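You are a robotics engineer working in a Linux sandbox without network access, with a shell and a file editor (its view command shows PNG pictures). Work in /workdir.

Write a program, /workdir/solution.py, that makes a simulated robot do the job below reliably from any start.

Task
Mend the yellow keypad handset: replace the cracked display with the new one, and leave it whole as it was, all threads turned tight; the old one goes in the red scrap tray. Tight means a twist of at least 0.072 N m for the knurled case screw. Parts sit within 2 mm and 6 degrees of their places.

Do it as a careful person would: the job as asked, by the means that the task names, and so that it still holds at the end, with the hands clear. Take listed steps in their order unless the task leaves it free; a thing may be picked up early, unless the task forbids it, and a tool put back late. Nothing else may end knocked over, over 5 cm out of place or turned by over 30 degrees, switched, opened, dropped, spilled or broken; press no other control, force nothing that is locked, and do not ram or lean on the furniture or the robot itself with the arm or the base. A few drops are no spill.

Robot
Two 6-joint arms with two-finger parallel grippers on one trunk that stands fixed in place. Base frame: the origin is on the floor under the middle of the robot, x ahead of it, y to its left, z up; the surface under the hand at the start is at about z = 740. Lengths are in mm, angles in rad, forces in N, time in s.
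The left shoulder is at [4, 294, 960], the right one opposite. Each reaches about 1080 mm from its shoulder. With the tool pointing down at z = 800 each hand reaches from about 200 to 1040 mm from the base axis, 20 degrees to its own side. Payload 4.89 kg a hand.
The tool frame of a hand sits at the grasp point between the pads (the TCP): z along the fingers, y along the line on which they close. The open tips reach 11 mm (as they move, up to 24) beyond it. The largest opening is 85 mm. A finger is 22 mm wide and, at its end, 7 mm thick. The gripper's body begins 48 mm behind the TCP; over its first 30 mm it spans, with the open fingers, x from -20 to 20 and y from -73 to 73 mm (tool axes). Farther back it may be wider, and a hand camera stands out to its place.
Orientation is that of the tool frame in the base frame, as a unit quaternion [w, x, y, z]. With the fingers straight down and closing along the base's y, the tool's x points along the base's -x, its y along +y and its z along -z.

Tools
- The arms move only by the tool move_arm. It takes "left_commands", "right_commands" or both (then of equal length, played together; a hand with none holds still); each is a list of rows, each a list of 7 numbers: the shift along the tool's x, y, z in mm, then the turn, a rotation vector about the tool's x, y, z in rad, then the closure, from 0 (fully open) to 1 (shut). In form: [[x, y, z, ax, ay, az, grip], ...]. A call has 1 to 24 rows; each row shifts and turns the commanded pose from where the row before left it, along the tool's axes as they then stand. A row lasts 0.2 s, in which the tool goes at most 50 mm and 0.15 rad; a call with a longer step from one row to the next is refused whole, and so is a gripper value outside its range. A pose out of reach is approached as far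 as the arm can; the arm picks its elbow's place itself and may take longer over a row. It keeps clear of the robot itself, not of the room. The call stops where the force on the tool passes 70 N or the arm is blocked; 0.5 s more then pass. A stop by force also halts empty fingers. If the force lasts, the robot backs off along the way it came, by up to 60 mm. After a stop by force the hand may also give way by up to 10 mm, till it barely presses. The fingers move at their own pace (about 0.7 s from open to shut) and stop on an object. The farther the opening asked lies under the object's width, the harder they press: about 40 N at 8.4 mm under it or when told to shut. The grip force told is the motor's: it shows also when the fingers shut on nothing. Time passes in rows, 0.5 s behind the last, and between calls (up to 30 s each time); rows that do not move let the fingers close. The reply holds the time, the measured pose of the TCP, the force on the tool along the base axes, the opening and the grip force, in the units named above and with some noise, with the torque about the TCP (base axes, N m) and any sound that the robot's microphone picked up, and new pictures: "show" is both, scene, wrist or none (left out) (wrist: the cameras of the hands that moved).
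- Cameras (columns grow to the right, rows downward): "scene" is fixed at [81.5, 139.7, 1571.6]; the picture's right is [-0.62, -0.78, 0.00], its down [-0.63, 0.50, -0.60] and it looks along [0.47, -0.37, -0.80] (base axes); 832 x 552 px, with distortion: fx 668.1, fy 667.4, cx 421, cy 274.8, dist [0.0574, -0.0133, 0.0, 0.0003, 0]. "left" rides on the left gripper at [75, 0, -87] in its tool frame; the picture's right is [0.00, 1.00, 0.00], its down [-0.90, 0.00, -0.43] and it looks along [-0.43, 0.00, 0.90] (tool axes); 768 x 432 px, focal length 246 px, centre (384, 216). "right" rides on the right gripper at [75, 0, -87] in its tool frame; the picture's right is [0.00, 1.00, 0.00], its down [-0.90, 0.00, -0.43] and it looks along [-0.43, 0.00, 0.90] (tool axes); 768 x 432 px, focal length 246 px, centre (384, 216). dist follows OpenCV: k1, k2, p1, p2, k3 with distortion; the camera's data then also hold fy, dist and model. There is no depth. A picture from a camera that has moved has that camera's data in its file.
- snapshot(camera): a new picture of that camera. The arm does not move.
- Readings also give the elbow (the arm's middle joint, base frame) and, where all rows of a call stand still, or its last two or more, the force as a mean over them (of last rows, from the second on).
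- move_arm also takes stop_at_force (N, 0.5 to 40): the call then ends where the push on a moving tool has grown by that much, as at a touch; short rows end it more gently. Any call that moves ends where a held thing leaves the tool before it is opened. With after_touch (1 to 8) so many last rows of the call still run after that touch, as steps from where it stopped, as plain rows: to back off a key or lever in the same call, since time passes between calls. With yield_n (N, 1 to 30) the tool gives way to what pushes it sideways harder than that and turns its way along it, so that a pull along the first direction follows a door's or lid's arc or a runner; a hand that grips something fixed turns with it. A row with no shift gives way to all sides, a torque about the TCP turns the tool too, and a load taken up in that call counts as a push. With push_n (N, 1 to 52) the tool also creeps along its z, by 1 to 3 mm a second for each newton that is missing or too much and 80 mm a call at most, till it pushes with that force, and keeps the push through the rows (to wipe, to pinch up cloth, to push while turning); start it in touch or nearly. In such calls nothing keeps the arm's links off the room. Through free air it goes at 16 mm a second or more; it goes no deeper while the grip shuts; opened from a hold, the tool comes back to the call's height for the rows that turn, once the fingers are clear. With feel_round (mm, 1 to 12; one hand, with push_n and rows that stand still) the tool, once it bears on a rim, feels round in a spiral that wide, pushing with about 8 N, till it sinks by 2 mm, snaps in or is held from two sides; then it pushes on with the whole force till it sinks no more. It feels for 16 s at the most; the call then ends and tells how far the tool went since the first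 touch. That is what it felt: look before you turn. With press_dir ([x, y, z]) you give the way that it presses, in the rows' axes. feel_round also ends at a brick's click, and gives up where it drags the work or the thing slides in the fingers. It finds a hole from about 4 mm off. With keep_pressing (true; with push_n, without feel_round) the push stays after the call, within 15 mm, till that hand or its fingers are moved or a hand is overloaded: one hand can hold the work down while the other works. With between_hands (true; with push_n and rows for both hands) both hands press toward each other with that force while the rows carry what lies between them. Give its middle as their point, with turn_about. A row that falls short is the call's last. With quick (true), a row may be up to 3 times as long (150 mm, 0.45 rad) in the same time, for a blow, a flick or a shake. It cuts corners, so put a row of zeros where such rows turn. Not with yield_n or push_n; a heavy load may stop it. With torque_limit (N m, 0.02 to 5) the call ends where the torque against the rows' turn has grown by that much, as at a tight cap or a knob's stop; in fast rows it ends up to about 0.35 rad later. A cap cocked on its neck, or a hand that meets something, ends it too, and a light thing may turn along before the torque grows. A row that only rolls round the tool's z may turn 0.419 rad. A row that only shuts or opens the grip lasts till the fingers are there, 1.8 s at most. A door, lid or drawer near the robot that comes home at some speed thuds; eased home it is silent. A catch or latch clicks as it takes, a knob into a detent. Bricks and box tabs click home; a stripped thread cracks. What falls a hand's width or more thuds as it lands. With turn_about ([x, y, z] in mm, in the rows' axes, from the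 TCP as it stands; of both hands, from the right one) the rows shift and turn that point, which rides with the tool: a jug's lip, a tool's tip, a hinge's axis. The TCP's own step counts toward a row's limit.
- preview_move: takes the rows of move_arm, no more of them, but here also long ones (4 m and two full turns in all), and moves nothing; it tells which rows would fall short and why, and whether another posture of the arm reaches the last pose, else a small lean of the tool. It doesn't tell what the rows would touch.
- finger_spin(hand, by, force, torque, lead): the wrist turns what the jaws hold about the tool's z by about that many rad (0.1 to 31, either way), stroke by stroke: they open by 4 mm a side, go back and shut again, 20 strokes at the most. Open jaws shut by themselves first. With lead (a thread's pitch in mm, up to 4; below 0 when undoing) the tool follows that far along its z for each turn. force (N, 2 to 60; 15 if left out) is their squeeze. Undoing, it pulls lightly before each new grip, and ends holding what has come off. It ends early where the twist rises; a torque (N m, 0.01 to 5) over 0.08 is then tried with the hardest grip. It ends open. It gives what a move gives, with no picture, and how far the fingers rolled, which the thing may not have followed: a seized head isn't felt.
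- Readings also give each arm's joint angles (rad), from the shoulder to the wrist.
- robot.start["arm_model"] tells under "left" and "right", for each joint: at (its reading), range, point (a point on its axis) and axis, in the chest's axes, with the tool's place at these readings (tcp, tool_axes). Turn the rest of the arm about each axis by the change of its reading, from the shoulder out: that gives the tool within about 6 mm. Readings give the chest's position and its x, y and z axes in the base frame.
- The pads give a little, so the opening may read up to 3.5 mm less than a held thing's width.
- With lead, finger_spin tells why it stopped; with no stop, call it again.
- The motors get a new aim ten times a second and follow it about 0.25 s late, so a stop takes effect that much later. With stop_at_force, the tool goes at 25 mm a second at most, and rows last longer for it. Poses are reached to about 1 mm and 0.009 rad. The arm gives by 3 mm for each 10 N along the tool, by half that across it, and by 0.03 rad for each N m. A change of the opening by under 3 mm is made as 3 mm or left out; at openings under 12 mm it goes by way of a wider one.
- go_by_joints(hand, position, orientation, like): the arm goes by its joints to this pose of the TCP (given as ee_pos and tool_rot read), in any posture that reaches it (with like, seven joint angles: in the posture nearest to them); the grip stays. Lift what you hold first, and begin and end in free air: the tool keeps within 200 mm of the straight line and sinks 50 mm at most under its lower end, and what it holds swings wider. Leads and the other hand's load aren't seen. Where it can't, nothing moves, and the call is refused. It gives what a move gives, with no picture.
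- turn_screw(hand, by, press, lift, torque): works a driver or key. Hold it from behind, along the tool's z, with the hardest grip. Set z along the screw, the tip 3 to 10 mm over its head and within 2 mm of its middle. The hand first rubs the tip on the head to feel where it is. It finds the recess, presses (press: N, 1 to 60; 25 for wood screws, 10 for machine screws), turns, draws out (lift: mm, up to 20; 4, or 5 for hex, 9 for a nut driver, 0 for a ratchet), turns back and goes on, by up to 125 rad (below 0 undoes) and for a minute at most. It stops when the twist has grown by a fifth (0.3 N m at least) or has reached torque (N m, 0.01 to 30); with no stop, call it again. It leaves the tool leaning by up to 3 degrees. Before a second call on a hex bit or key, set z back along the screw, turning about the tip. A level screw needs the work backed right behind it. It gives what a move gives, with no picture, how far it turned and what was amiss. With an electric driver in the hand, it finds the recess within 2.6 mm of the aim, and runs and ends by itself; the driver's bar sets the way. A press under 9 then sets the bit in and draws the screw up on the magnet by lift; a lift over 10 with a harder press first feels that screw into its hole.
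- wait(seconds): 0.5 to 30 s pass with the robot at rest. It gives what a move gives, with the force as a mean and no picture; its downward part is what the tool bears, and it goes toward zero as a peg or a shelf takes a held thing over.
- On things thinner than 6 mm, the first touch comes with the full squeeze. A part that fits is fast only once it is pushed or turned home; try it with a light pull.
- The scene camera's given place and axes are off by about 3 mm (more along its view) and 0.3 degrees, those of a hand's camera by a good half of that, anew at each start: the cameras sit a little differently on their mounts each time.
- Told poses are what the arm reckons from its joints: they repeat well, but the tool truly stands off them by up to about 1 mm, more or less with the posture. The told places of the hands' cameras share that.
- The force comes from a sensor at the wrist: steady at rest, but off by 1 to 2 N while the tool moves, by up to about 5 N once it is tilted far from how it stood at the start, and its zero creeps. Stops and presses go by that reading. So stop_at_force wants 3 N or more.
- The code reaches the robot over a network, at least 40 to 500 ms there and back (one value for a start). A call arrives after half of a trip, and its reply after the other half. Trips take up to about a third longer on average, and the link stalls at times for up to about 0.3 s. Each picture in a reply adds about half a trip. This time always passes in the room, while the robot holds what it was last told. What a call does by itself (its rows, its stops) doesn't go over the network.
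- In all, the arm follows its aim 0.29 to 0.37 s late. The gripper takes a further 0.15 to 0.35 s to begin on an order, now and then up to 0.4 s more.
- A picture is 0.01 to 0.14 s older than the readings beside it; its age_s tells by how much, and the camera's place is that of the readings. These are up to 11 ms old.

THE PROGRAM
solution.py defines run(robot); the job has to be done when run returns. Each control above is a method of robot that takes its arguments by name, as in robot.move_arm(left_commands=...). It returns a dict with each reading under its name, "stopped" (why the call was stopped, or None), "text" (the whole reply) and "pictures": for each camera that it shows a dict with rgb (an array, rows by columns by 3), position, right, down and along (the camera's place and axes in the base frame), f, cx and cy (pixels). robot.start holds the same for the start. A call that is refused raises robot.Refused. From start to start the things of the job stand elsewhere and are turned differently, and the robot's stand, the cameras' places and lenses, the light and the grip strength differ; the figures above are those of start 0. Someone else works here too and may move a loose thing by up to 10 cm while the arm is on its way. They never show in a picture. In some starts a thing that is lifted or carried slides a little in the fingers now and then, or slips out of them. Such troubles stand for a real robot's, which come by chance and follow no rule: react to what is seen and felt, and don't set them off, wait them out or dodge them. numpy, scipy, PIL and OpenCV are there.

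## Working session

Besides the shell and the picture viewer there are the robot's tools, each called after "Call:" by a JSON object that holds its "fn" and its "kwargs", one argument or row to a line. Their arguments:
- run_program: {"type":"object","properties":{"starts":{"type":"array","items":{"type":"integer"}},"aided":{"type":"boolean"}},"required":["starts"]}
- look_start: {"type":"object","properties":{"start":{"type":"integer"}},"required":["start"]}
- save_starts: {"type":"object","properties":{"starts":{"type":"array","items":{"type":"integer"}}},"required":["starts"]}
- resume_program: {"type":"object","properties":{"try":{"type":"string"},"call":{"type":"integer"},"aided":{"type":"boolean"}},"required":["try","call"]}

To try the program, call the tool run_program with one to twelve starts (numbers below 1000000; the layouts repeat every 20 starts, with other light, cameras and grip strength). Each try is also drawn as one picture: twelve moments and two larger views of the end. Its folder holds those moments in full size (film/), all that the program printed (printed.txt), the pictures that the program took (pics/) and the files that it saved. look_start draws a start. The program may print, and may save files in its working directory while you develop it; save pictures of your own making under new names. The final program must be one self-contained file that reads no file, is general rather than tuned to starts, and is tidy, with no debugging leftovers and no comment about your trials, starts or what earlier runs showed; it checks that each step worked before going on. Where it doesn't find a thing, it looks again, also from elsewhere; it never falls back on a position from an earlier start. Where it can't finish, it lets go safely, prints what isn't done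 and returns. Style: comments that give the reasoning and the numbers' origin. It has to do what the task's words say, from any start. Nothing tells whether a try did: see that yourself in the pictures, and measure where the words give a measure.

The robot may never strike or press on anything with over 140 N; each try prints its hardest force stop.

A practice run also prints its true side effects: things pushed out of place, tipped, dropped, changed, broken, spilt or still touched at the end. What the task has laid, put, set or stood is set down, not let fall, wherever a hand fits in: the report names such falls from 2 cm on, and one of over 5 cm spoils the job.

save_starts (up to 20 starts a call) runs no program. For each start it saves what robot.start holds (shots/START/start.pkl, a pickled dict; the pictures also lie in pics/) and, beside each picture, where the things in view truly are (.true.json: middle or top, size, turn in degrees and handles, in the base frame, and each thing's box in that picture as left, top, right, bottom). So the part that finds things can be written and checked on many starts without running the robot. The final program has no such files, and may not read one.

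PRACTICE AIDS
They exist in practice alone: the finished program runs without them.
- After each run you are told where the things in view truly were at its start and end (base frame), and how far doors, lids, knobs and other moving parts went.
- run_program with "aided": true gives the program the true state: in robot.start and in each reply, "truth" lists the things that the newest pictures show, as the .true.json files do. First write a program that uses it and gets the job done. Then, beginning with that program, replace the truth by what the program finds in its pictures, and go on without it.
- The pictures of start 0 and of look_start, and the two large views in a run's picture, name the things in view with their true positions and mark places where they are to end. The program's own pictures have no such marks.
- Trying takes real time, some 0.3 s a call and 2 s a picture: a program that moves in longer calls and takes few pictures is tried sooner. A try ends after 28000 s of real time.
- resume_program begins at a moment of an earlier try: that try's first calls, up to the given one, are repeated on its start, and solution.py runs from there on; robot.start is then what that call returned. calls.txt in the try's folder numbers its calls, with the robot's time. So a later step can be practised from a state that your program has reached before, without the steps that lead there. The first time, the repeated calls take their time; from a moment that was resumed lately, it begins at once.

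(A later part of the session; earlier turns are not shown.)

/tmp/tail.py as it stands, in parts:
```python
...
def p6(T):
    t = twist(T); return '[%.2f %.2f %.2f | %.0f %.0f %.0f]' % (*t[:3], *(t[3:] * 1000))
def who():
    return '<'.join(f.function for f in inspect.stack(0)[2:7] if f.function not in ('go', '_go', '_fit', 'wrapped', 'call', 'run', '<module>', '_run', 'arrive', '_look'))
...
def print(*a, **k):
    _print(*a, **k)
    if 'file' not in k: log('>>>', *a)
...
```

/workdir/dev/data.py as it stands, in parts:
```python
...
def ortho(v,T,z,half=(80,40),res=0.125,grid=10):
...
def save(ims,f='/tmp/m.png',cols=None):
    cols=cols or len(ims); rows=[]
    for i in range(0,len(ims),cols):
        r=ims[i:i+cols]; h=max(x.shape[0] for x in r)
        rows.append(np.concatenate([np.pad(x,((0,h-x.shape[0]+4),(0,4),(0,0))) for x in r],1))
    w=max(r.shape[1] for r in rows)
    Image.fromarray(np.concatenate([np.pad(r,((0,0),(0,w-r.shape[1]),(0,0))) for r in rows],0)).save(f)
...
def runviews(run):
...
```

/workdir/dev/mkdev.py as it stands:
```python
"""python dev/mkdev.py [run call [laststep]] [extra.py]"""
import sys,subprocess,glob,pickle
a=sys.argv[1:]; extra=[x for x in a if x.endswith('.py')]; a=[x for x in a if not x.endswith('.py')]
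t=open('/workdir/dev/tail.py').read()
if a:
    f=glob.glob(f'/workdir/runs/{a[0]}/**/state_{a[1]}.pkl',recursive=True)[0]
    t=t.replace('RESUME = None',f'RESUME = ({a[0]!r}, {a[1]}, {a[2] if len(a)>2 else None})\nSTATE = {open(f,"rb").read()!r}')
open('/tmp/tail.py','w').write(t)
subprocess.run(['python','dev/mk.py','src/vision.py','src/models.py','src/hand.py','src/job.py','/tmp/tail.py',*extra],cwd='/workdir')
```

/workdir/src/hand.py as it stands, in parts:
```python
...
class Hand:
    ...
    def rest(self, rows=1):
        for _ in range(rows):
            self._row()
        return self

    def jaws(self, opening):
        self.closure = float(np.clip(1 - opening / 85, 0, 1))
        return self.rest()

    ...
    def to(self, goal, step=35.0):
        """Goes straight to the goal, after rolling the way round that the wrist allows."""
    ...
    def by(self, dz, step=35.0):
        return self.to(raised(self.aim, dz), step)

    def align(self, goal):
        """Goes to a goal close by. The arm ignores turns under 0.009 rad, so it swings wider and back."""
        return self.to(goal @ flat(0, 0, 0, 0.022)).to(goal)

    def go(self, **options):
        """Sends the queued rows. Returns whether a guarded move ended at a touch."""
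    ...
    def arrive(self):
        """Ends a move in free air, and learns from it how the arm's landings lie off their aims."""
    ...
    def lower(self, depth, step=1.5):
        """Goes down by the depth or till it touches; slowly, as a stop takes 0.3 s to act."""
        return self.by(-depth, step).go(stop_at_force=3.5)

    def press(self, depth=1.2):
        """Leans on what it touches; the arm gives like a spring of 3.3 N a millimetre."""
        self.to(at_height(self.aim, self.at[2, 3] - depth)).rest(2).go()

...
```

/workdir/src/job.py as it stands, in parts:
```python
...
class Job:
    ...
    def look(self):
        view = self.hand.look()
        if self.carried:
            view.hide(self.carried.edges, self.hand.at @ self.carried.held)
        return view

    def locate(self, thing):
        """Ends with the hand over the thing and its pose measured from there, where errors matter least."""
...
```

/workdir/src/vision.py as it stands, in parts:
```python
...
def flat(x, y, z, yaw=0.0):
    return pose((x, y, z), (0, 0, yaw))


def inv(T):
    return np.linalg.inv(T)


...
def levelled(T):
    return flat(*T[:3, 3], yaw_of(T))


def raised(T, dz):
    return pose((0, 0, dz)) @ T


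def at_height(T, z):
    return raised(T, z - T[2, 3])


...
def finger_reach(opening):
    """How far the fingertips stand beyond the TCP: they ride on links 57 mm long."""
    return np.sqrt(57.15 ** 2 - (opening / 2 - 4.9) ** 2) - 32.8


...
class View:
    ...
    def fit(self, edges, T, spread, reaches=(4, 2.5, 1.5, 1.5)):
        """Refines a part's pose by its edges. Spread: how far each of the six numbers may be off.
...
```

Call:
{"fn": "run_program", "kwargs": {
  "starts": [23,27],
  "aided": true
}}

```text
start 23: the program ran to its end; ended at 512 s after 229 calls; force stops 0; side effects: none; picture: runs/020_start23/film.png
truly, at the start (base frame, mm): new display middle [506.0, -93.0, 754.0], turned -80.0 degrees; display retainer middle [635.0, -210.0, 765.0], turned -90.0 degrees; keypad middle [607.0, -210.0, 771.0], turned -90.0 degrees; yellow front cover middle [635.0, -210.0, 768.0], turned -90.0 degrees; knurled case screw middle [574.0, -210.0, 774.0], turned -90.0 degrees; knurled case screw middle [696.0, -210.0, 774.0], turned -90.0 degrees; cracked display middle [655.0, -210.0, 764.0], turned -90.0 degrees; red scrap tray top [675.0, -390.0, 744.0], turned -90.0 degrees; screw block middle [535.0, -360.0, 746.0], turned -90.0 degrees; spares board middle [593.0, -16.0, 749.0], turned -80.0 degrees; handset body middle [635.0, -210.0, 762.0], turned -90.0 degrees; zoom camera middle [570.0, 159.0, 754.0], turned -90.0 degrees; red scrap tray middle [675.0, -390.0, 751.0], turned -90.0 degrees; processor shield middle [515.0, 159.0, 754.0], turned -90.0 degrees; module bracket middle [690.0, 159.0, 754.0], turned -90.0 degrees; wide camera middle [570.0, 211.0, 754.0], turned -90.0 degrees
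truly, at the end (base frame, mm): new display middle [655.0, -210.0, 764.0], turned -90.0 degrees; display retainer middle [635.0, -210.0, 765.0], turned -90.0 degrees; keypad middle [608.0, -210.0, 771.0], turned -90.0 degrees; yellow front cover middle [636.0, -210.0, 768.0], turned -90.0 degrees; knurled case screw middle [574.0, -210.0, 774.0], turned -51.0 degrees; knurled case screw middle [696.0, -210.0, 774.0], turned -43.0 degrees; cracked display middle [674.0, -390.0, 746.0], turned -90.0 degrees; red scrap tray top [675.0, -390.0, 744.0], turned -90.0 degrees; handset body middle [635.0, -210.0, 762.0], turned -90.0 degrees; repair leaflet middle [888.0, -171.0, 873.0], turned -93.0 degrees; red scrap tray middle [675.0, -390.0, 751.0], turned -90.0 degrees; screw block middle [537.0, -360.0, 746.0], turned -90.0 degrees; spares board middle [593.0, -16.0, 749.0], turned -80.0 degrees; speaker module middle [515.0, 315.0, 755.0], turned -90.0 degrees; charging port module middle [515.0, 263.0, 755.0], turned -90.0 degrees; vibration motor middle [515.0, 211.0, 755.0], turned -90.0 degrees
done: find and measure the handset
done: find spares board, screw block and scrap tray
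   enter [  0.     0.   -25.71] [  1.36   0.16 -25.88] [  0.     0.   -25.04]
   enter [  0.     0.   -25.71] [  1.17  -0.07 -25.88] [  0.     0.   -24.84]
done: take out the case screws
   put cover [ 0.75 -0.    0.01 -0.    0.   -0.  ]
   put retainer [ 0.07 -0.3   0.08  0.   -0.    0.  ]
done: lift off cover and retainer
cracked display: stopped in row 1 (right hand): the held thing left the tool; the commanded pose is now the measured one
   put cracked display [-0.12 -0.07  0.25  0.   -0.    0.  ]
done: put the cracked display in the scrap tray
   put new display [ 0.47 -0.26  1.15  0.    0.    0.  ]
   sits new display [ 0.19 -0.01 -0.14] [-1.37  0.93  5.57]
done: fit the new display
   put retainer [-0.03  0.1  -0.2   0.   -0.    0.  ]
   sits retainer [ 0.36 -0.23  0.05] [0.56 5.37 3.06]
   sits keypad [-0.04 -0.21  0.08] [-0.01 -0.62  1.33]
   sits earpiece [ 0.36  0.17 -0.14] [0.   1.56 0.15]
done: put back retainer, keypad and earpiece
   put cover [ 0.26 -0.37  0.01  0.01 -0.    0.  ]
   sits cover [0.43 0.15 0.  ] [0.82 1.98 3.92]
done: put back the cover
   enter [  0.     0.   -25.75] [  0.33   0.1  -25.71] [  0.     0.   -24.94]
lower screw: twist 0.098 N m, head -0.3 mm against before
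   enter [  0.     0.   -25.25] [  0.24   0.18 -25.46] [  0.     0.   -24.44]
upper screw: twist 0.097 N m, head -0.3 mm against before
done: turn the case screws tight

start 27: the program ran to its end; ended at 264 s after 118 calls; force stops 0; side effects: none; picture: runs/020_start27/film.png
truly, at the start (base frame, mm): new display middle [613.0, -115.0, 754.0], turned -85.0 degrees; display retainer middle [735.0, -260.0, 765.0], turned -90.0 degrees; keypad middle [707.0, -260.0, 771.0], turned -90.0 degrees; yellow front cover middle [735.0, -260.0, 768.0], turned -90.0 degrees; knurled case screw middle [674.0, -260.0, 774.0], turned -90.0 degrees; knurled case screw middle [796.0, -260.0, 774.0], turned -90.0 degrees; cracked display middle [755.0, -260.0, 764.0], turned -90.0 degrees; red scrap tray top [775.0, -440.0, 744.0], turned -90.0 degrees; processor shield middle [615.0, 109.0, 754.0], turned -90.0 degrees; vibration motor middle [615.0, 161.0, 755.0], turned -90.0 degrees; zoom camera middle [670.0, 109.0, 754.0], turned -90.0 degrees; wide camera middle [670.0, 161.0, 754.0], turned -90.0 degrees; charging port module middle [615.0, 213.0, 755.0], turned -90.0 degrees; screw block middle [635.0, -410.0, 746.0], turned -90.0 degrees; sim holder middle [670.0, 213.0, 754.0], turned -90.0 degrees; lens ring middle [725.0, 161.0, 754.0], turned -90.0 degrees
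truly, at the end (base frame, mm): new display middle [613.0, -115.0, 754.0], turned -85.0 degrees; display retainer middle [784.0, -87.0, 755.0], turned -85.0 degrees; keypad middle [756.0, -90.0, 761.0], turned -85.0 degrees; earpiece capsule middle [831.0, -83.0, 759.0], turned -85.0 degrees; yellow front cover middle [758.0, 7.0, 755.0], turned -85.0 degrees; knurled case screw middle [635.0, -430.0, 753.0], turned -32.0 degrees; knurled case screw middle [636.0, -391.0, 753.0], turned -32.0 degrees; cracked display middle [756.0, -260.0, 764.0], turned -90.0 degrees; red scrap tray top [775.0, -440.0, 744.0], turned -90.0 degrees; handset body middle [735.0, -260.0, 762.0], turned -90.0 degrees; repair leaflet middle [982.0, -279.0, 873.0], turned -92.0 degrees; red scrap tray middle [775.0, -440.0, 751.0], turned -90.0 degrees; screw block middle [635.0, -410.0, 746.0], turned -90.0 degrees; spares board middle [708.0, -47.0, 749.0], turned -85.0 degrees; speaker module middle [615.0, 265.0, 755.0], turned -90.0 degrees; charging port module middle [615.0, 213.0, 755.0], turned -90.0 degrees
done: find and measure the handset
done: find spares board, screw block and scrap tray
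   enter [  0.     0.   -25.71] [  0.97  -0.34 -25.82] [  0.     0.   -24.94]
   enter [  0.     0.   -25.71] [  1.12  -0.25 -25.71] [  0.     0.   -24.94]
done: take out the case screws
   put cover [ 0.46  0.19  0.25 -0.   -0.    0.  ]
   put retainer [-0.02 -0.63  0.03  0.   -0.    0.  ]
done: lift off cover and retainer
cracked display: stopped in row 1 (right hand): the held thing left the tool; the commanded pose is now the measured one
cracked display: the fingers missed the cracked display
cracked display: the fingers missed the cracked display
cracked display: the fingers missed the cracked display
cracked display: the fingers missed the cracked display
stopped: the cracked display would not go to its place. Not done: put the cracked display in the scrap tray; fit the new display; put back retainer, keypad and earpiece; put back the cover; turn the case screws tight
```

```bash
cd /workdir && for r in 020_start23 020_start27; do awk '/==== step 4/{p=1} /==== step 5/{p=0} p' runs/$r/debug.txt | sed -E 's/truth:.*(cked display[^;]*).*/truth: \1/' | grep -v "fit DISPLAY_EDGES \['LEVEL'\].*q=0.[0-6]" | cut -c1-230; echo; done
```

```text
==== step 4 at call 89
#90 t=227.9 locate<pick<move n=8 [655.10 -210.30 811.80 | 2 -6 -2] F=[-0.5, 0.9, -0.1] Tz=0.0 w=54.8 ff=0.1 q7=0.127 
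#91 PIC look<look<locate<pick<move
      truth: cked display 655,-210,762 y0 t0
      fit DISPLAY_EDGES ['LEVEL'] [655.81 -209.36 761.57 | -0 -0 -0] q=0.81 d=[0.29 0.33 0.01 | -0 -0 -0]
      fit DISPLAY_EDGES ['LEVEL'] [655.82 -209.33 761.57 | -0 -0 5] q=0.83 d=[-0.39 0.30 0.01 | -0 -0 -8]
      fit DISPLAY_EDGES ['LEVEL'] [659.69 -210.69 751.57 | -0 -0 -9] q=0.74 d=[0.17 0.27 0.01 | -0 -0 0]
      fit DISPLAY_EDGES ['LEVEL'] [655.82 -209.33 761.57 | -0 -0 5] q=0.83 d=[-0.39 0.30 0.01 | -0 -0 -8]
#92 t=230.0 pick<move<scrap_old_display n=3 [656.10 -209.50 793.40 | 0 2 0] F=[-0.2, 0.4, 0.4] Tz=0.02 w=54.8 ff=0.0 q7=0.126 
#93 t=231.4 lower<pick<move<scrap_old_display n=3 [656.20 -209.30 785.10 | 0 -0 0] F=[0.0, -0.2, 0.0] Tz=0.02 w=54.8 ff=0.0 q7=0.126 
#94 t=233.5 pick<move<scrap_old_display n=1 [656.10 -209.30 785.20 | 0 -0 0] F=[-0.16, -0.11, 0.29] Tz=0.03 w=44.1 ff=25.6 q7=0.126 
#95 t=236.9 bring<put<move n=13 [676.60 -389.90 802.30 | -6 -0 2] F=[-0.4, 0.7, 0.0] Tz=0.02 w=44.1 ff=25.3 q7=-0.169 
#96 PIC look<bring<put<move<scrap_old_display
      truth: cked display 676,-390,779 y0 t0
      fit DISPLAY_EDGES ['IN_PADS'] [676.06 -389.99 778.74 | -6 3 2] q=0.89 d=[-0.15 0.05 -0.03 | -0 3 0]
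      fit TRAY_EDGES ['LEVEL'] [674.55 -389.53 739.55 | 0 -0 -2] q=0.81 d=[-1.57 0.52 -0.01 | 0 -0 -2]
      fit TRAY_EDGES ['LEVEL'] [674.52 -389.53 739.55 | 0 -0 -1] q=0.79 d=[-0.61 -0.47 -0.01 | 0 -0 -9]
#97 t=237.9 put<move<scrap_old_display n=5 [675.60 -390.10 802.20 | -6 0 8] F=[-0.1, 0.2, -0.3] Tz=0.01 w=34.9 ff=0.0 q7=-0.176 ['stopped in row 1 (right hand): the held thing left the tool; the commanded pose is now the measured 
>>> cracked display: stopped in row 1 (right hand): the held thing left the tool; the commanded pose is now the measured one
#98 t=240.3 locate<pick<move n=6 [674.80 -390.20 811.80 | 4 -0 8] F=[-0.5, 0.0, -0.2] Tz=-0.01 w=54.8 ff=0.1 q7=-0.182 
#99 PIC look<look<locate<pick<move
      truth: cked display 675,-400,744 y-4 t0
      fit DISPLAY_EDGES ['LEVEL'] [674.92 -399.71 743.56 | -0 0 -62] q=0.92 d=[-0.12 -0.34 0.00 | -0 0 -16]
#100 t=242.2 locate<pick<move n=3 [675.50 -399.90 811.90 | 4 -0 -60] F=[-0.6, 0.8, -0.3] Tz=0.0 w=54.8 ff=0.1 q7=-0.127 
#101 PIC look<look<locate<pick<move
      truth: cked display 675,-400,744 y-4 t0
      fit DISPLAY_EDGES ['LEVEL'] [674.81 -399.29 743.57 | -0 -0 -60] q=0.88 d=[-0.13 0.41 0.01 | -0 -0 2]
#102 t=244.0 pick<move<scrap_old_display n=4 [674.70 -399.00 774.10 | 4 -0 -62] F=[-0.8, 0.2, 0.6] Tz=0.02 w=54.8 ff=0.1 q7=-0.126 
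#103 t=245.4 lower<pick<move<scrap_old_display n=3 [675.10 -399.20 766.10 | 4 -0 -62] F=[0.0, 0.4, 0.5] Tz=0.02 w=54.8 ff=0.1 q7=-0.126 
#104 t=247.8 pick<move<scrap_old_display n=1 [675.10 -399.10 766.20 | 4 -0 -62] F=[-0.05, 0.39, 0.63] Tz=0.01 w=44.1 ff=32.2 q7=-0.126 
#105 t=250.1 bring<put<move n=8 [675.10 -389.60 801.10 | 4 -2 -4] F=[-0.1, -0.1, -0.1] Tz=-0.01 w=44.1 ff=32.4 q7=-0.168 
#106 PIC look<bring<put<move<scrap_old_display
      truth: cked display 675,-390,779 y0 t0
      fit DISPLAY_EDGES ['IN_PADS'] [675.21 -389.40 778.61 | 4 -5 -3] q=0.91 d=[0.34 0.11 0.05 | -0 -3 1]
      fit TRAY_EDGES ['LEVEL'] [674.58 -389.62 739.53 | 0 -0 1] q=0.80 d=[0.03 -0.09 -0.03 | 0 -0 2]
      fit TRAY_EDGES ['LEVEL'] [674.58 -389.62 739.53 | 0 -0 1] q=0.80 d=[0.03 -0.09 -0.03 | 0 -0 -6]
#107 t=252.3 put<move<scrap_old_display n=5 [674.50 -389.60 770.50 | 2 -4 2] F=[-0.7, 0.3, 0.2] Tz=0.03 w=44.1 ff=32.6 q7=-0.173 
#108 t=254.1 lower<put<move<scrap_old_display n=5 [674.40 -389.80 766.30 | 2 -2 2] F=[-1.1, 0.4, 0.9] Tz=0.01 w=44.1 ff=32.3 q7=-0.173 ['stopped in row 5 (right hand): the force on the tool changed by as much as was asked; the com
#109 t=255.4 press<put<move<scrap_old_display n=3 [674.40 -389.80 766.30 | 4 -2 2] F=[-1.32, 0.2, 3.11] Tz=0.03 w=44.1 ff=32.2 q7=-0.173 
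>>>    put cracked display [-0.12 -0.07  0.25  0.   -0.    0.  ]
#110 t=258.2 locate<sits<move n=8 [674.20 -389.40 811.30 | 4 -2 2] F=[-0.6, 0.7, -0.6] Tz=-0.02 w=54.8 ff=0.0 q7=-0.173 
#111 PIC look<look<locate<sits<move
      truth: cked display 674,-390,744 y0 t0
      fit DISPLAY_EDGES ['LEVEL'] [674.69 -389.43 743.57 | 0 -0 -1] q=0.95 d=[0.11 0.19 0.01 | 0 -0 -2]
>>> done: put the cracked display in the scrap tray

==== step 4 at call 89
#90 t=223.2 locate<pick<move n=8 [754.20 -261.70 810.90 | 4 0 -4] F=[0.6, 0.6, 0.0] Tz=0.01 w=55.2 ff=0.1 q7=0.037 
#91 PIC look<look<locate<pick<move
      truth: cked display 755,-260,762 y0 t0
      fit DISPLAY_EDGES ['LEVEL'] [755.14 -261.36 761.36 | -0 -0 8] q=0.79 d=[0.25 -0.15 -0.00 | -0 -0 7]
      fit DISPLAY_EDGES ['LEVEL'] [755.14 -261.33 761.36 | -0 -0 11] q=0.78 d=[0.26 0.01 -0.00 | -0 -0 -2]
      fit DISPLAY_EDGES ['LEVEL'] [755.14 -261.33 761.36 | -0 -0 11] q=0.78 d=[0.25 0.00 -0.00 | -0 -0 -2]
      fit DISPLAY_EDGES ['LOOSE'] [755.51 -261.40 760.87 | -14 -14 3] q=0.78 d=[0.36 -0.04 -0.49 | -14 -14 -4]
#92 t=225.2 pick<move<scrap_old_display n=3 [755.40 -261.40 793.10 | 4 -0 12] F=[0.7, 0.4, -0.3] Tz=0.03 w=54.8 ff=0.1 q7=0.023 
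#93 t=226.5 lower<pick<move<scrap_old_display n=3 [755.30 -261.40 784.80 | 4 -0 12] F=[1.1, 0.4, 0.1] Tz=0.03 w=54.8 ff=0.1 q7=0.023 
#94 t=228.8 pick<move<scrap_old_display n=1 [755.00 -261.10 788.50 | -2 4 10] F=[-0.05, 0.4, 3.77] Tz=0.0 w=35.2 ff=0.1 q7=0.024 ['stopped in row 1 (right hand): the held thing left the tool; the commanded pose is now the measured
>>> cracked display: stopped in row 1 (right hand): the held thing left the tool; the commanded pose is now the measured one
#95 t=231.7 locate<pick<move n=7 [754.90 -261.10 811.30 | -2 4 10] F=[1.0, 0.4, -0.4] Tz=0.02 w=55.2 ff=0.1 q7=0.026 
#96 PIC look<look<locate<pick<move
      truth: cked display 756,-260,762 y0 t0
      fit DISPLAY_EDGES ['LEVEL'] [753.80 -260.81 765.06 | 0 0 -2] q=0.72 d=[-0.94 0.35 0.00 | 0 0 -12]
      fit DISPLAY_EDGES ['LEVEL'] [753.82 -260.75 765.06 | -0 0 -20] q=0.76 d=[0.41 -0.23 0.00 | -0 0 2]
      fit DISPLAY_EDGES ['LEVEL'] [755.27 -261.47 761.36 | -0 -0 0] q=0.73 d=[-0.18 -0.25 -0.00 | -0 -0 1]
      fit DISPLAY_EDGES ['LOOSE'] [752.77 -260.94 766.32 | -12 42 -11] q=0.78 d=[-1.03 -0.14 1.26 | -12 42 -8]
#97 t=233.6 pick<move<scrap_old_display n=3 [754.20 -260.50 796.90 | -2 2 0] F=[0.7, 0.3, 0.1] Tz=0.02 w=55.2 ff=0.0 q7=0.037 
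#98 t=234.9 lower<pick<move<scrap_old_display n=3 [754.10 -260.60 788.50 | -2 2 0] F=[0.9, 0.3, 0.2] Tz=0.02 w=55.2 ff=0.1 q7=0.037 
#99 t=236.3 pick<move<scrap_old_display n=1 [754.10 -260.60 788.40 | -2 2 0] F=[0.93, 0.31, 0.22] Tz=0.02 w=35.2 ff=0.1 q7=0.037 
>>> cracked display: the fingers missed the cracked display
#100 t=239.0 locate<pick<move n=7 [754.20 -260.60 810.80 | -2 4 0] F=[0.8, 0.5, -0.3] Tz=0.0 w=55.2 ff=0.0 q7=0.037 
#101 PIC look<look<locate<pick<move
      truth: cked display 756,-260,762 y0 t0
      fit DISPLAY_EDGES ['LEVEL'] [753.96 -260.92 764.96 | -0 0 -12] q=0.72 d=[-0.54 -0.28 0.00 | -0 0 -2]
      fit DISPLAY_EDGES ['LEVEL'] [755.42 -261.69 761.35 | -0 0 -2] q=0.75 d=[-0.42 0.23 -0.01 | -0 0 -14]
      fit DISPLAY_EDGES ['LOOSE'] [752.65 -261.11 766.19 | -17 61 -9] q=0.76 d=[-1.30 -0.26 1.22 | -17 61 -5]
#102 t=240.9 pick<move<scrap_old_display n=3 [754.30 -260.80 796.70 | -2 2 -2] F=[1.1, 0.3, -0.2] Tz=0.02 w=55.2 ff=0.1 q7=0.04 
#103 t=242.2 lower<pick<move<scrap_old_display n=3 [754.10 -260.70 788.40 | -2 4 -2] F=[0.8, 0.3, 0.2] Tz=0.04 w=55.2 ff=0.1 q7=0.04 
#104 t=243.6 pick<move<scrap_old_display n=1 [754.10 -260.70 788.40 | -2 4 -2] F=[0.87, 0.12, 0.25] Tz=0.04 w=35.2 ff=0.0 q7=0.04 
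>>> cracked display: the fingers missed the cracked display
#105 t=246.1 locate<pick<move n=7 [754.10 -260.70 811.10 | -2 4 -2] F=[0.7, 0.3, -0.2] Tz=0.0 w=55.2 ff=0.0 q7=0.04 
#106 PIC look<look<locate<pick<move
      truth: cked display 756,-260,762 y0 t0
      fit DISPLAY_EDGES ['LEVEL'] [753.99 -260.96 764.97 | 0 0 -7] q=0.75 d=[0.03 -0.21 0.00 | 0 0 -5]
      fit DISPLAY_EDGES ['LEVEL'] [753.99 -261.12 764.97 | -0 0 -15] q=0.75 d=[0.04 -0.38 0.00 | -0 0 -3]
      fit DISPLAY_EDGES ['LEVEL'] [760.68 -259.98 748.37 | 0 -0 9] q=0.70 d=[0.06 -0.44 0.01 | 0 -0 -1]
      fit DISPLAY_EDGES ['LEVEL'] [759.48 -260.29 751.36 | 0 -0 7] q=0.70 d=[-0.50 0.59 -0.00 | 0 -0 -3]
      fit DISPLAY_EDGES ['LEVEL'] [755.45 -261.67 761.36 | -0 -0 3] q=0.73 d=[0.16 -0.16 -0.00 | -0 -0 -7]
      fit DISPLAY_EDGES ['LOOSE'] [752.17 -261.28 767.66 | -1 55 -3] q=0.79 d=[-1.81 -0.33 2.69 | -1 55 4]
#107 t=248.0 pick<move<scrap_old_display n=3 [754.30 -260.60 796.80 | -2 4 -6] F=[0.7, 0.5, 0.4] Tz=0.03 w=55.2 ff=0.1 q7=0.042 
#108 t=249.3 lower<pick<move<scrap_old_display n=3 [754.00 -260.50 788.80 | -2 4 -6] F=[1.0, -0.1, 0.0] Tz=0.02 w=55.2 ff=0.0 q7=0.042 
#109 t=250.9 pick<move<scrap_old_display n=1 [754.00 -260.40 788.70 | -2 4 -6] F=[0.95, -0.14, -0.19] Tz=0.03 w=35.2 ff=0.0 q7=0.042 
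>>> cracked display: the fingers missed the cracked display
#110 t=253.6 locate<pick<move n=7 [754.30 -260.50 811.10 | -2 4 -6] F=[0.6, 0.3, 0.1] Tz=0.0 w=55.2 ff=0.0 q7=0.042 
#111 PIC look<look<locate<pick<move
      truth: cked display 756,-260,762 y0 t0
      fit DISPLAY_EDGES ['LEVEL'] [753.96 -260.88 764.87 | 0 0 -13] q=0.74 d=[-0.03 -0.43 -0.00 | 0 0 -7]
      fit DISPLAY_EDGES ['LEVEL'] [753.95 -260.94 764.87 | -0 0 -17] q=0.74 d=[-0.03 -0.49 0.00 | -0 0 -1]
      fit DISPLAY_EDGES ['LEVEL'] [759.39 -260.23 751.36 | 0 -0 12] q=0.71 d=[-0.63 0.35 0.00 | 0 -0 6]
      fit DISPLAY_EDGES ['LEVEL'] [755.37 -261.41 761.36 | -0 -0 1] q=0.74 d=[0.06 -0.89 -0.00 | -0 -0 17]
      fit DISPLAY_EDGES ['LOOSE'] [752.05 -261.15 767.43 | -29 67 -3] q=0.79 d=[-1.90 -0.30 2.57 | -30 67 9]
#112 t=255.5 pick<move<scrap_old_display n=3 [754.20 -260.50 797.10 | -2 4 -8] F=[0.9, 0.3, 0.6] Tz=0.01 w=55.2 ff=0.0 q7=0.045 
#113 t=256.9 lower<pick<move<scrap_old_display n=3 [754.10 -260.50 789.00 | -2 4 -8] F=[1.1, 0.5, 0.5] Tz=0.04 w=55.2 ff=0.0 q7=0.045 
#114 t=258.0 lower<pick<move<scrap_old_display n=2 [754.10 -260.50 788.80 | -2 4 -8] F=[0.5, 0.2, 0.1] Tz=0.04 w=55.2 ff=0.1 q7=0.045 
#115 t=259.1 lower<pick<move<scrap_old_display n=2 [754.10 -260.30 788.60 | -2 4 -8] F=[0.6, 0.0, 0.6] Tz=0.04 w=55.2 ff=0.1 q7=0.045 
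#116 t=260.5 pick<move<scrap_old_display n=1 [754.10 -260.30 788.70 | -2 4 -8] F=[0.57, 0.25, 0.77] Tz=0.02 w=35.2 ff=0.1 q7=0.045 
>>> cracked display: the fingers missed the cracked display
>>> stopped: the cracked display would not go to its place. Not done: put the cracked display in the scrap tray; fit the new display; put back retainer, keypad and earpiece; put back the cover; turn the case screws tight
#117 t=262.4 withdraw n=3 [754.10 -260.30 811.70 | -2 4 -8] F=[0.4, 0.1, -0.2] Tz=0.01 w=55.2 ff=0.0 q7=0.045 
#118 t=264.3 withdraw n=6 [753.70 -260.50 939.40 | -2 4 -8] F=[1.1, 0.1, -0.3] Tz=-0.02 w=55.2 ff=0.2 q7=0.045 
```

```bash
cd /workdir && cat > /tmp/a.py <<'E'
import sys,time; sys.path.insert(0,'/workdir/dev')
from data import *
from job import *
V=runviews('020_start23'); W=runviews('020_start27'); X=runviews('019_start25')
print({k:v.who[-30:] for k,v in V.items()})
H=flat(635.5,-209.7,761.56)
a=ortho(V[91](),H,2.4,half=(72,36),res=0.14)
b=ortho(W[91](),flat(735,-261.2,761.36),2.4,half=(72,36),res=0.14)
k=[k for k,x in X.items() if 'bring' in x.who][3]
c=ortho(X[k](),flat(633.7,-210.1,761.56),2.4,half=(72,36),res=0.14)
save([a,b,c])
E
python /tmp/a.py
```

```text
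{3: 'look<look<survey<find_handset', 5: 'look<look<gauge<find_handset', 7: 'look<look<gauge<find_handset', 9: 'look<look<gauge<find_handset', 15: 'look<look<survey<find_fixtures', 17: 'k<look<unscrew<take_out_screws', 32: 'ing<enter<park<take_out_screws', 40: 'look<look<park<take_out_screws', 42: 'k<look<unscrew<take_out_screws', 57: 'ing<enter<park<take_out_screws', 65: 'look<look<park<take_out_screws', 67: 'look<look<locate<pick<move', 72: 'look<bring<put<move<open_case', 77: 'look<look<locate<sits<move', 79: 'look<look<locate<pick<move', 84: 'look<bring<put<move<open_case', 89: 'look<look<locate<sits<move', 91: 'look<look<locate<pick<move', 96: 'ing<put<move<scrap_old_display', 99: 'look<look<locate<pick<move', 101: 'look<look<locate<pick<move', 106: 'ing<put<move<scrap_old_display', 111: 'look<look<locate<sits<move', 113: 'look<look<locate<pick<move', 118: 'bring<put<move<fit_new_display', 123: 'look<look<locate<sits<move', 125: 'look<look<locate<pick<move', 130: 'ok<bring<put<move<fit_retainer', 135: 'look<look<locate<sits<move', 137: '<look<locate<sits<fit_retainer', 139: '<look<locate<sits<fit_retainer', 141: 'look<look<locate<pick<move', 146: 'look<bring<put<move<fit_cover', 151: 'look<look<locate<sits<move', 153: '<look<locate<take_screw<fasten', 155: '<look<locate<take_screw<fasten', 160: 'ing<enter<fasten<fasten_screws', 191: '<look<locate<take_screw<fasten', 193: '<look<locate<take_screw<fasten', 198: 'ing<enter<fasten<fasten_screws'}
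```

View /tmp/m.png

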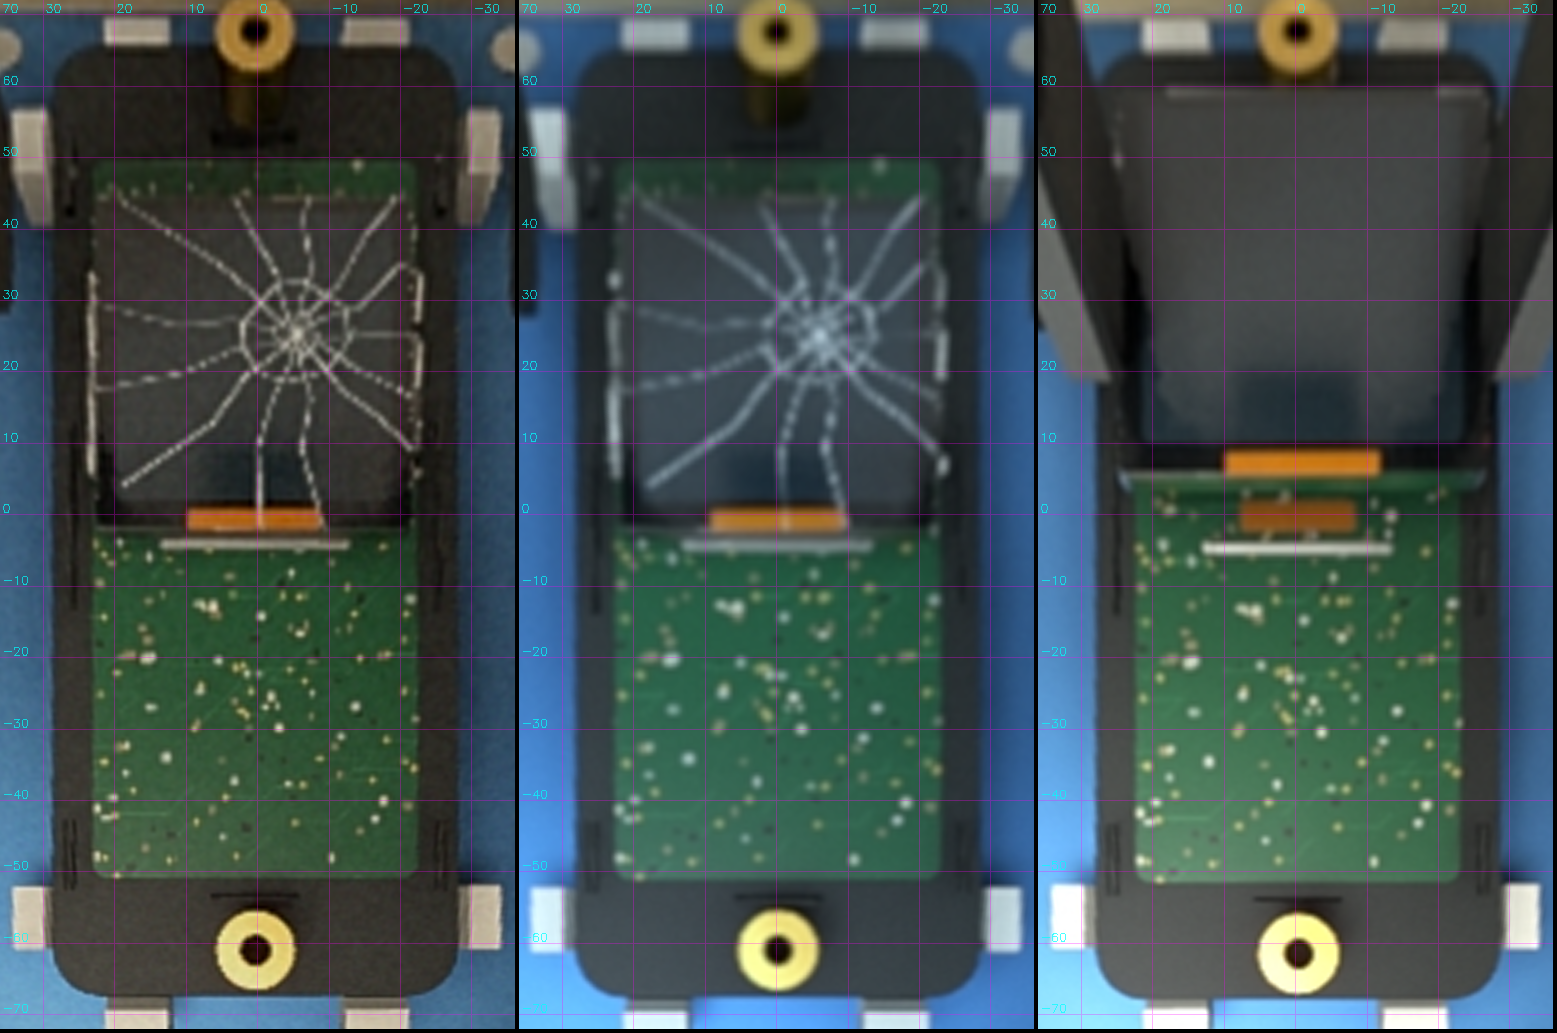

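```bash
cd /workdir && cat > /tmp/x1.py <<'E'
def _exp(self):
    hand=self.hand; H=self.handset.at
    hand.jaws(55); self.locate(self.old); D=self.old.at
    H=D@flat(-20,0,0)
    def touch(name,x,w):
        g=H@flat(x,0,finger_reach(w))
        hand.to(raised(levelled(hand.aim),0)).to(at_height(hand.aim,H[2,3]+finger_reach(w)+12)).jaws(w).to(raised(g,12)).to(raised(g,6)).arrive()
        hand.lower(9); hand.press()
        print('touch',name,'h=%.2f'%(hand.at[2,3]-finger_reach(hand.opening)-H[2,3]),'w',hand.opening,'F',hand.force)
    touch('body',-27,46); touch('black mid',-19,46); touch('white',28,46); touch('both',20,46); touch('display',20,30); touch('black end',-40,46); touch('white',28,46); touch('body',-27,46)
Job.scrap_old_display=_exp
E
python dev/mkdev.py 020_start27 89 5 /tmp/x1.py
```

```text
(no output)
```

Call:
{"fn": "resume_program", "kwargs": {
  "try": "020_start27",
  "call": 89,
  "aided": true
}}

```text
start 27: the program ran to its end; ended at 269 s after 27 calls; force stops 0; side effects: none; picture: runs/021_start27/film.png
truly, at the start (base frame, mm): new display middle [613.0, -115.0, 754.0], turned -85.0 degrees; display retainer middle [735.0, -260.0, 765.0], turned -90.0 degrees; keypad middle [707.0, -260.0, 771.0], turned -90.0 degrees; yellow front cover middle [735.0, -260.0, 768.0], turned -90.0 degrees; knurled case screw middle [674.0, -260.0, 774.0], turned -90.0 degrees; knurled case screw middle [796.0, -260.0, 774.0], turned -90.0 degrees; cracked display middle [755.0, -260.0, 764.0], turned -90.0 degrees; red scrap tray top [775.0, -440.0, 744.0], turned -90.0 degrees; processor shield middle [615.0, 109.0, 754.0], turned -90.0 degrees; vibration motor middle [615.0, 161.0, 755.0], turned -90.0 degrees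; zoom camera middle [670.0, 109.0, 754.0], turned -90.0 degrees; wide camera middle [670.0, 161.0, 754.0], turned -90.0 degrees; charging port module middle [615.0, 213.0, 755.0], turned -90.0 degrees; screw block middle [635.0, -410.0, 746.0], turned -90.0 degrees; sim holder middle [670.0, 213.0, 754.0], turned -90.0 degrees; lens ring middle [725.0, 161.0, 754.0], turned -90.0 degrees
truly, at the end (base frame, mm): new display middle [613.0, -115.0, 754.0], turned -85.0 degrees; display retainer middle [784.0, -87.0, 755.0], turned -85.0 degrees; keypad middle [756.0, -90.0, 761.0], turned -85.0 degrees; earpiece capsule middle [831.0, -83.0, 759.0], turned -85.0 degrees; yellow front cover middle [758.0, 7.0, 755.0], turned -85.0 degrees; knurled case screw middle [635.0, -430.0, 753.0], turned -32.0 degrees; knurled case screw middle [636.0, -391.0, 753.0], turned -32.0 degrees; cracked display middle [755.0, -260.0, 764.0], turned -90.0 degrees; red scrap tray top [775.0, -440.0, 744.0], turned -90.0 degrees; handset body middle [735.0, -260.0, 762.0], turned -90.0 degrees; screw block middle [635.0, -410.0, 746.0], turned -90.0 degrees; red scrap tray middle [775.0, -440.0, 751.0], turned -90.0 degrees; repair leaflet middle [982.0, -279.0, 873.0], turned -92.0 degrees; spares board middle [708.0, -47.0, 749.0], turned -85.0 degrees; speaker module middle [615.0, 265.0, 755.0], turned -90.0 degrees; charging port module middle [615.0, 213.0, 755.0], turned -90.0 degrees
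touch body h=0.44 w 46.0 F [0.51 0.38 2.6 ]
touch black mid h=1.84 w 46.0 F [0.67 0.6  2.35]
touch white h=0.50 w 46.4 F [0.56 0.77 2.23]
touch both h=1.64 w 46.0 F [0.76 0.63 2.29]
touch display h=4.10 w 30.0 F [0.78 0.3  2.42]
touch black end h=2.90 w 46.4 F [ 0.73 -0.13  2.43]
touch white h=0.50 w 46.4 F [1.79 1.61 3.7 ]
touch body h=0.24 w 46.0 F [0.94 0.39 2.4 ]
done: put the cracked display in the scrap tray
```

```bash
cd /workdir && cat > /tmp/x1.py <<'E'
def _exp(self):
    hand=self.hand
    hand.jaws(55); self.locate(self.old); D=self.old.at
    H=D@flat(-20,0,0)
    for y in (22.7,):
        g=H@flat(28,y-30,finger_reach(60))
        hand.jaws(60).to(raised(g,12)).to(raised(g,6)).arrive(); hand.lower(9); hand.press()
        print('white, one finger h=%.2f'%(hand.at[2,3]-finger_reach(hand.opening)-H[2,3]),'w',hand.opening,'F',hand.force, 'y', (inv(H)@hand.at)[1,3]+hand.opening/2)
        hand.by(10)
    def trial(tips,under,x=0):
        self.old.at=D; hand.jaws(55); self.locate(self.old)
        goal=at_height(levelled(self.old.at),D[2,3])@flat(x,0,tips+finger_reach(44))
        hand.align(at_height(goal,hand.aim[2,3])).to(raised(goal,8)).go()
        depth=8
        for _ in range(4):
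            hand.lower(depth,2.7); miss=hand.at[2,3]-goal[2,3]
            if abs(miss)<0.25: break
            hand.by(2); depth=2+miss/2
        s='tips %.2f under %.1f x %.0f:'%(tips+miss,under,x); z0=hand.at[2,3]
        try:
            hand.jaws(44-under).rest(3).go(); s+=' closed dz %.1f w %.1f Fz %.1f;'%(hand.at[2,3]-z0,hand.opening,hand.force[2])
            hand.by(6,3).rest(4).go(); s+=' lifted w %.1f;'%hand.opening
            for _ in range(2): hand.align(hand.aim).by(4).by(-4).rest(6).go()
            s+=' shaken w %.1f'%hand.opening
            v=hand.look(); T,q=v.fit(self.old.edges,hand.at@flat(-x,0,D[2,3]-z0),(2,.7,2,.05,.05,.008)); s+=' inhand %s q %.2f'%(p6(inv(hand.at@flat(-x,0,D[2,3]-z0))@T),q)
            hand.lower(8,2)
        except Mishap as m: s+=' LOST w %.1f dz %.1f'%(hand.opening,hand.at[2,3]-z0)
        print(s)
        hand.jaws(55).by(10)
    for tips,under in ((2.2,2),(2.2,4),(2.2,8.5),(1.7,2),(1.7,4),(1.7,8.5),(2.7,2),(1.2,8.5),(1.2,3)):
        trial(tips,under)
Job.scrap_old_display=_exp
E
python dev/mkdev.py 020_start27 89 5 /tmp/x1.py
```

```text
(no output)
```

Call:
{"fn": "resume_program", "kwargs": {
  "try": "020_start27",
  "call": 89,
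  "aided": true
}}

```text
start 27: the program ran to its end; ended at 391 s after 98 calls; force stops 0; side effects: none; picture: runs/022_start27/film.png
truly, at the start (base frame, mm): new display middle [613.0, -115.0, 754.0], turned -85.0 degrees; display retainer middle [735.0, -260.0, 765.0], turned -90.0 degrees; keypad middle [707.0, -260.0, 771.0], turned -90.0 degrees; yellow front cover middle [735.0, -260.0, 768.0], turned -90.0 degrees; knurled case screw middle [674.0, -260.0, 774.0], turned -90.0 degrees; knurled case screw middle [796.0, -260.0, 774.0], turned -90.0 degrees; cracked display middle [755.0, -260.0, 764.0], turned -90.0 degrees; red scrap tray top [775.0, -440.0, 744.0], turned -90.0 degrees; processor shield middle [615.0, 109.0, 754.0], turned -90.0 degrees; vibration motor middle [615.0, 161.0, 755.0], turned -90.0 degrees; zoom camera middle [670.0, 109.0, 754.0], turned -90.0 degrees; wide camera middle [670.0, 161.0, 754.0], turned -90.0 degrees; charging port module middle [615.0, 213.0, 755.0], turned -90.0 degrees; screw block middle [635.0, -410.0, 746.0], turned -90.0 degrees; sim holder middle [670.0, 213.0, 754.0], turned -90.0 degrees; lens ring middle [725.0, 161.0, 754.0], turned -90.0 degrees
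truly, at the end (base frame, mm): new display middle [613.0, -115.0, 754.0], turned -85.0 degrees; display retainer middle [784.0, -87.0, 755.0], turned -85.0 degrees; keypad middle [756.0, -90.0, 761.0], turned -85.0 degrees; earpiece capsule middle [831.0, -83.0, 759.0], turned -85.0 degrees; yellow front cover middle [758.0, 7.0, 755.0], turned -85.0 degrees; knurled case screw middle [635.0, -430.0, 753.0], turned -32.0 degrees; knurled case screw middle [636.0, -391.0, 753.0], turned -32.0 degrees; cracked display middle [755.0, -260.0, 764.0], turned -90.0 degrees; red scrap tray top [775.0, -440.0, 744.0], turned -90.0 degrees; handset body middle [735.0, -260.0, 762.0], turned -90.0 degrees; repair leaflet middle [982.0, -279.0, 873.0], turned -92.0 degrees; red scrap tray middle [775.0, -440.0, 751.0], turned -90.0 degrees; screw block middle [635.0, -410.0, 746.0], turned -90.0 degrees; spares board middle [708.0, -47.0, 749.0], turned -85.0 degrees; speaker module middle [615.0, 265.0, 755.0], turned -90.0 degrees; charging port module middle [615.0, 213.0, 755.0], turned -90.0 degrees
white, one finger h=0.10 w 60.4 F [1.92 1.87 1.95] y 23.13354820924418
tips 2.11 under 2.0 x 0: closed dz 1.5 w 42.8 Fz 2.5; lifted w 42.4; shaken w 42.4 inhand [0.24 -0.13 -0.35 | 2 4 0] q 0.29
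tips 2.11 under 4.0 x 0: closed dz 2.4 w 40.8 Fz 4.7; lifted w 40.4; shaken w 40.4 inhand [-0.52 -0.13 -0.43 | 9 11 0] q 0.30
tips 2.41 under 8.5 x 0: closed dz 2.9 w 35.6 Fz 4.7; lifted w 35.6; shaken w 35.6 inhand [-0.20 -0.04 -0.07 | 2 15 -0] q 0.28
tips 1.81 under 2.0 x 0: closed dz 0.4 w 44.4 Fz 0.4; lifted w 44.4; shaken w 44.4 inhand [0.19 -0.07 0.07 | -0 -0 -0] q 0.85
tips 1.91 under 4.0 x 0: closed dz 2.3 w 40.8 Fz 5.1; lifted w 40.4; shaken w 40.4 inhand [-0.17 0.36 -0.39 | -4 15 -1] q 0.32
tips 1.51 under 8.5 x 0: closed dz 0.6 w 44.0 Fz 1.5; lifted w 44.0; shaken w 44.0 inhand [-0.36 -0.22 -0.64 | 1 -3 1] q 0.90
tips 2.91 under 2.0 x 0: closed dz 0.9 w 42.4 Fz 1.6; lifted w 42.4; shaken w 42.4 inhand [-0.19 -0.38 -0.83 | 1 43 1] q 0.30
tips 1.31 under 8.5 x 0: closed dz 0.7 w 44.0 Fz 2.3; lifted w 44.0; shaken w 44.0 inhand [-0.87 -0.32 -0.37 | -4 -4 1] q 0.86
tips 1.41 under 3.0 x 0: closed dz 0.7 w 44.0 Fz 1.9; lifted w 44.0; shaken w 44.0 inhand [-0.07 -0.43 -0.81 | 3 7 1] q 0.94
done: put the cracked display in the scrap tray
```

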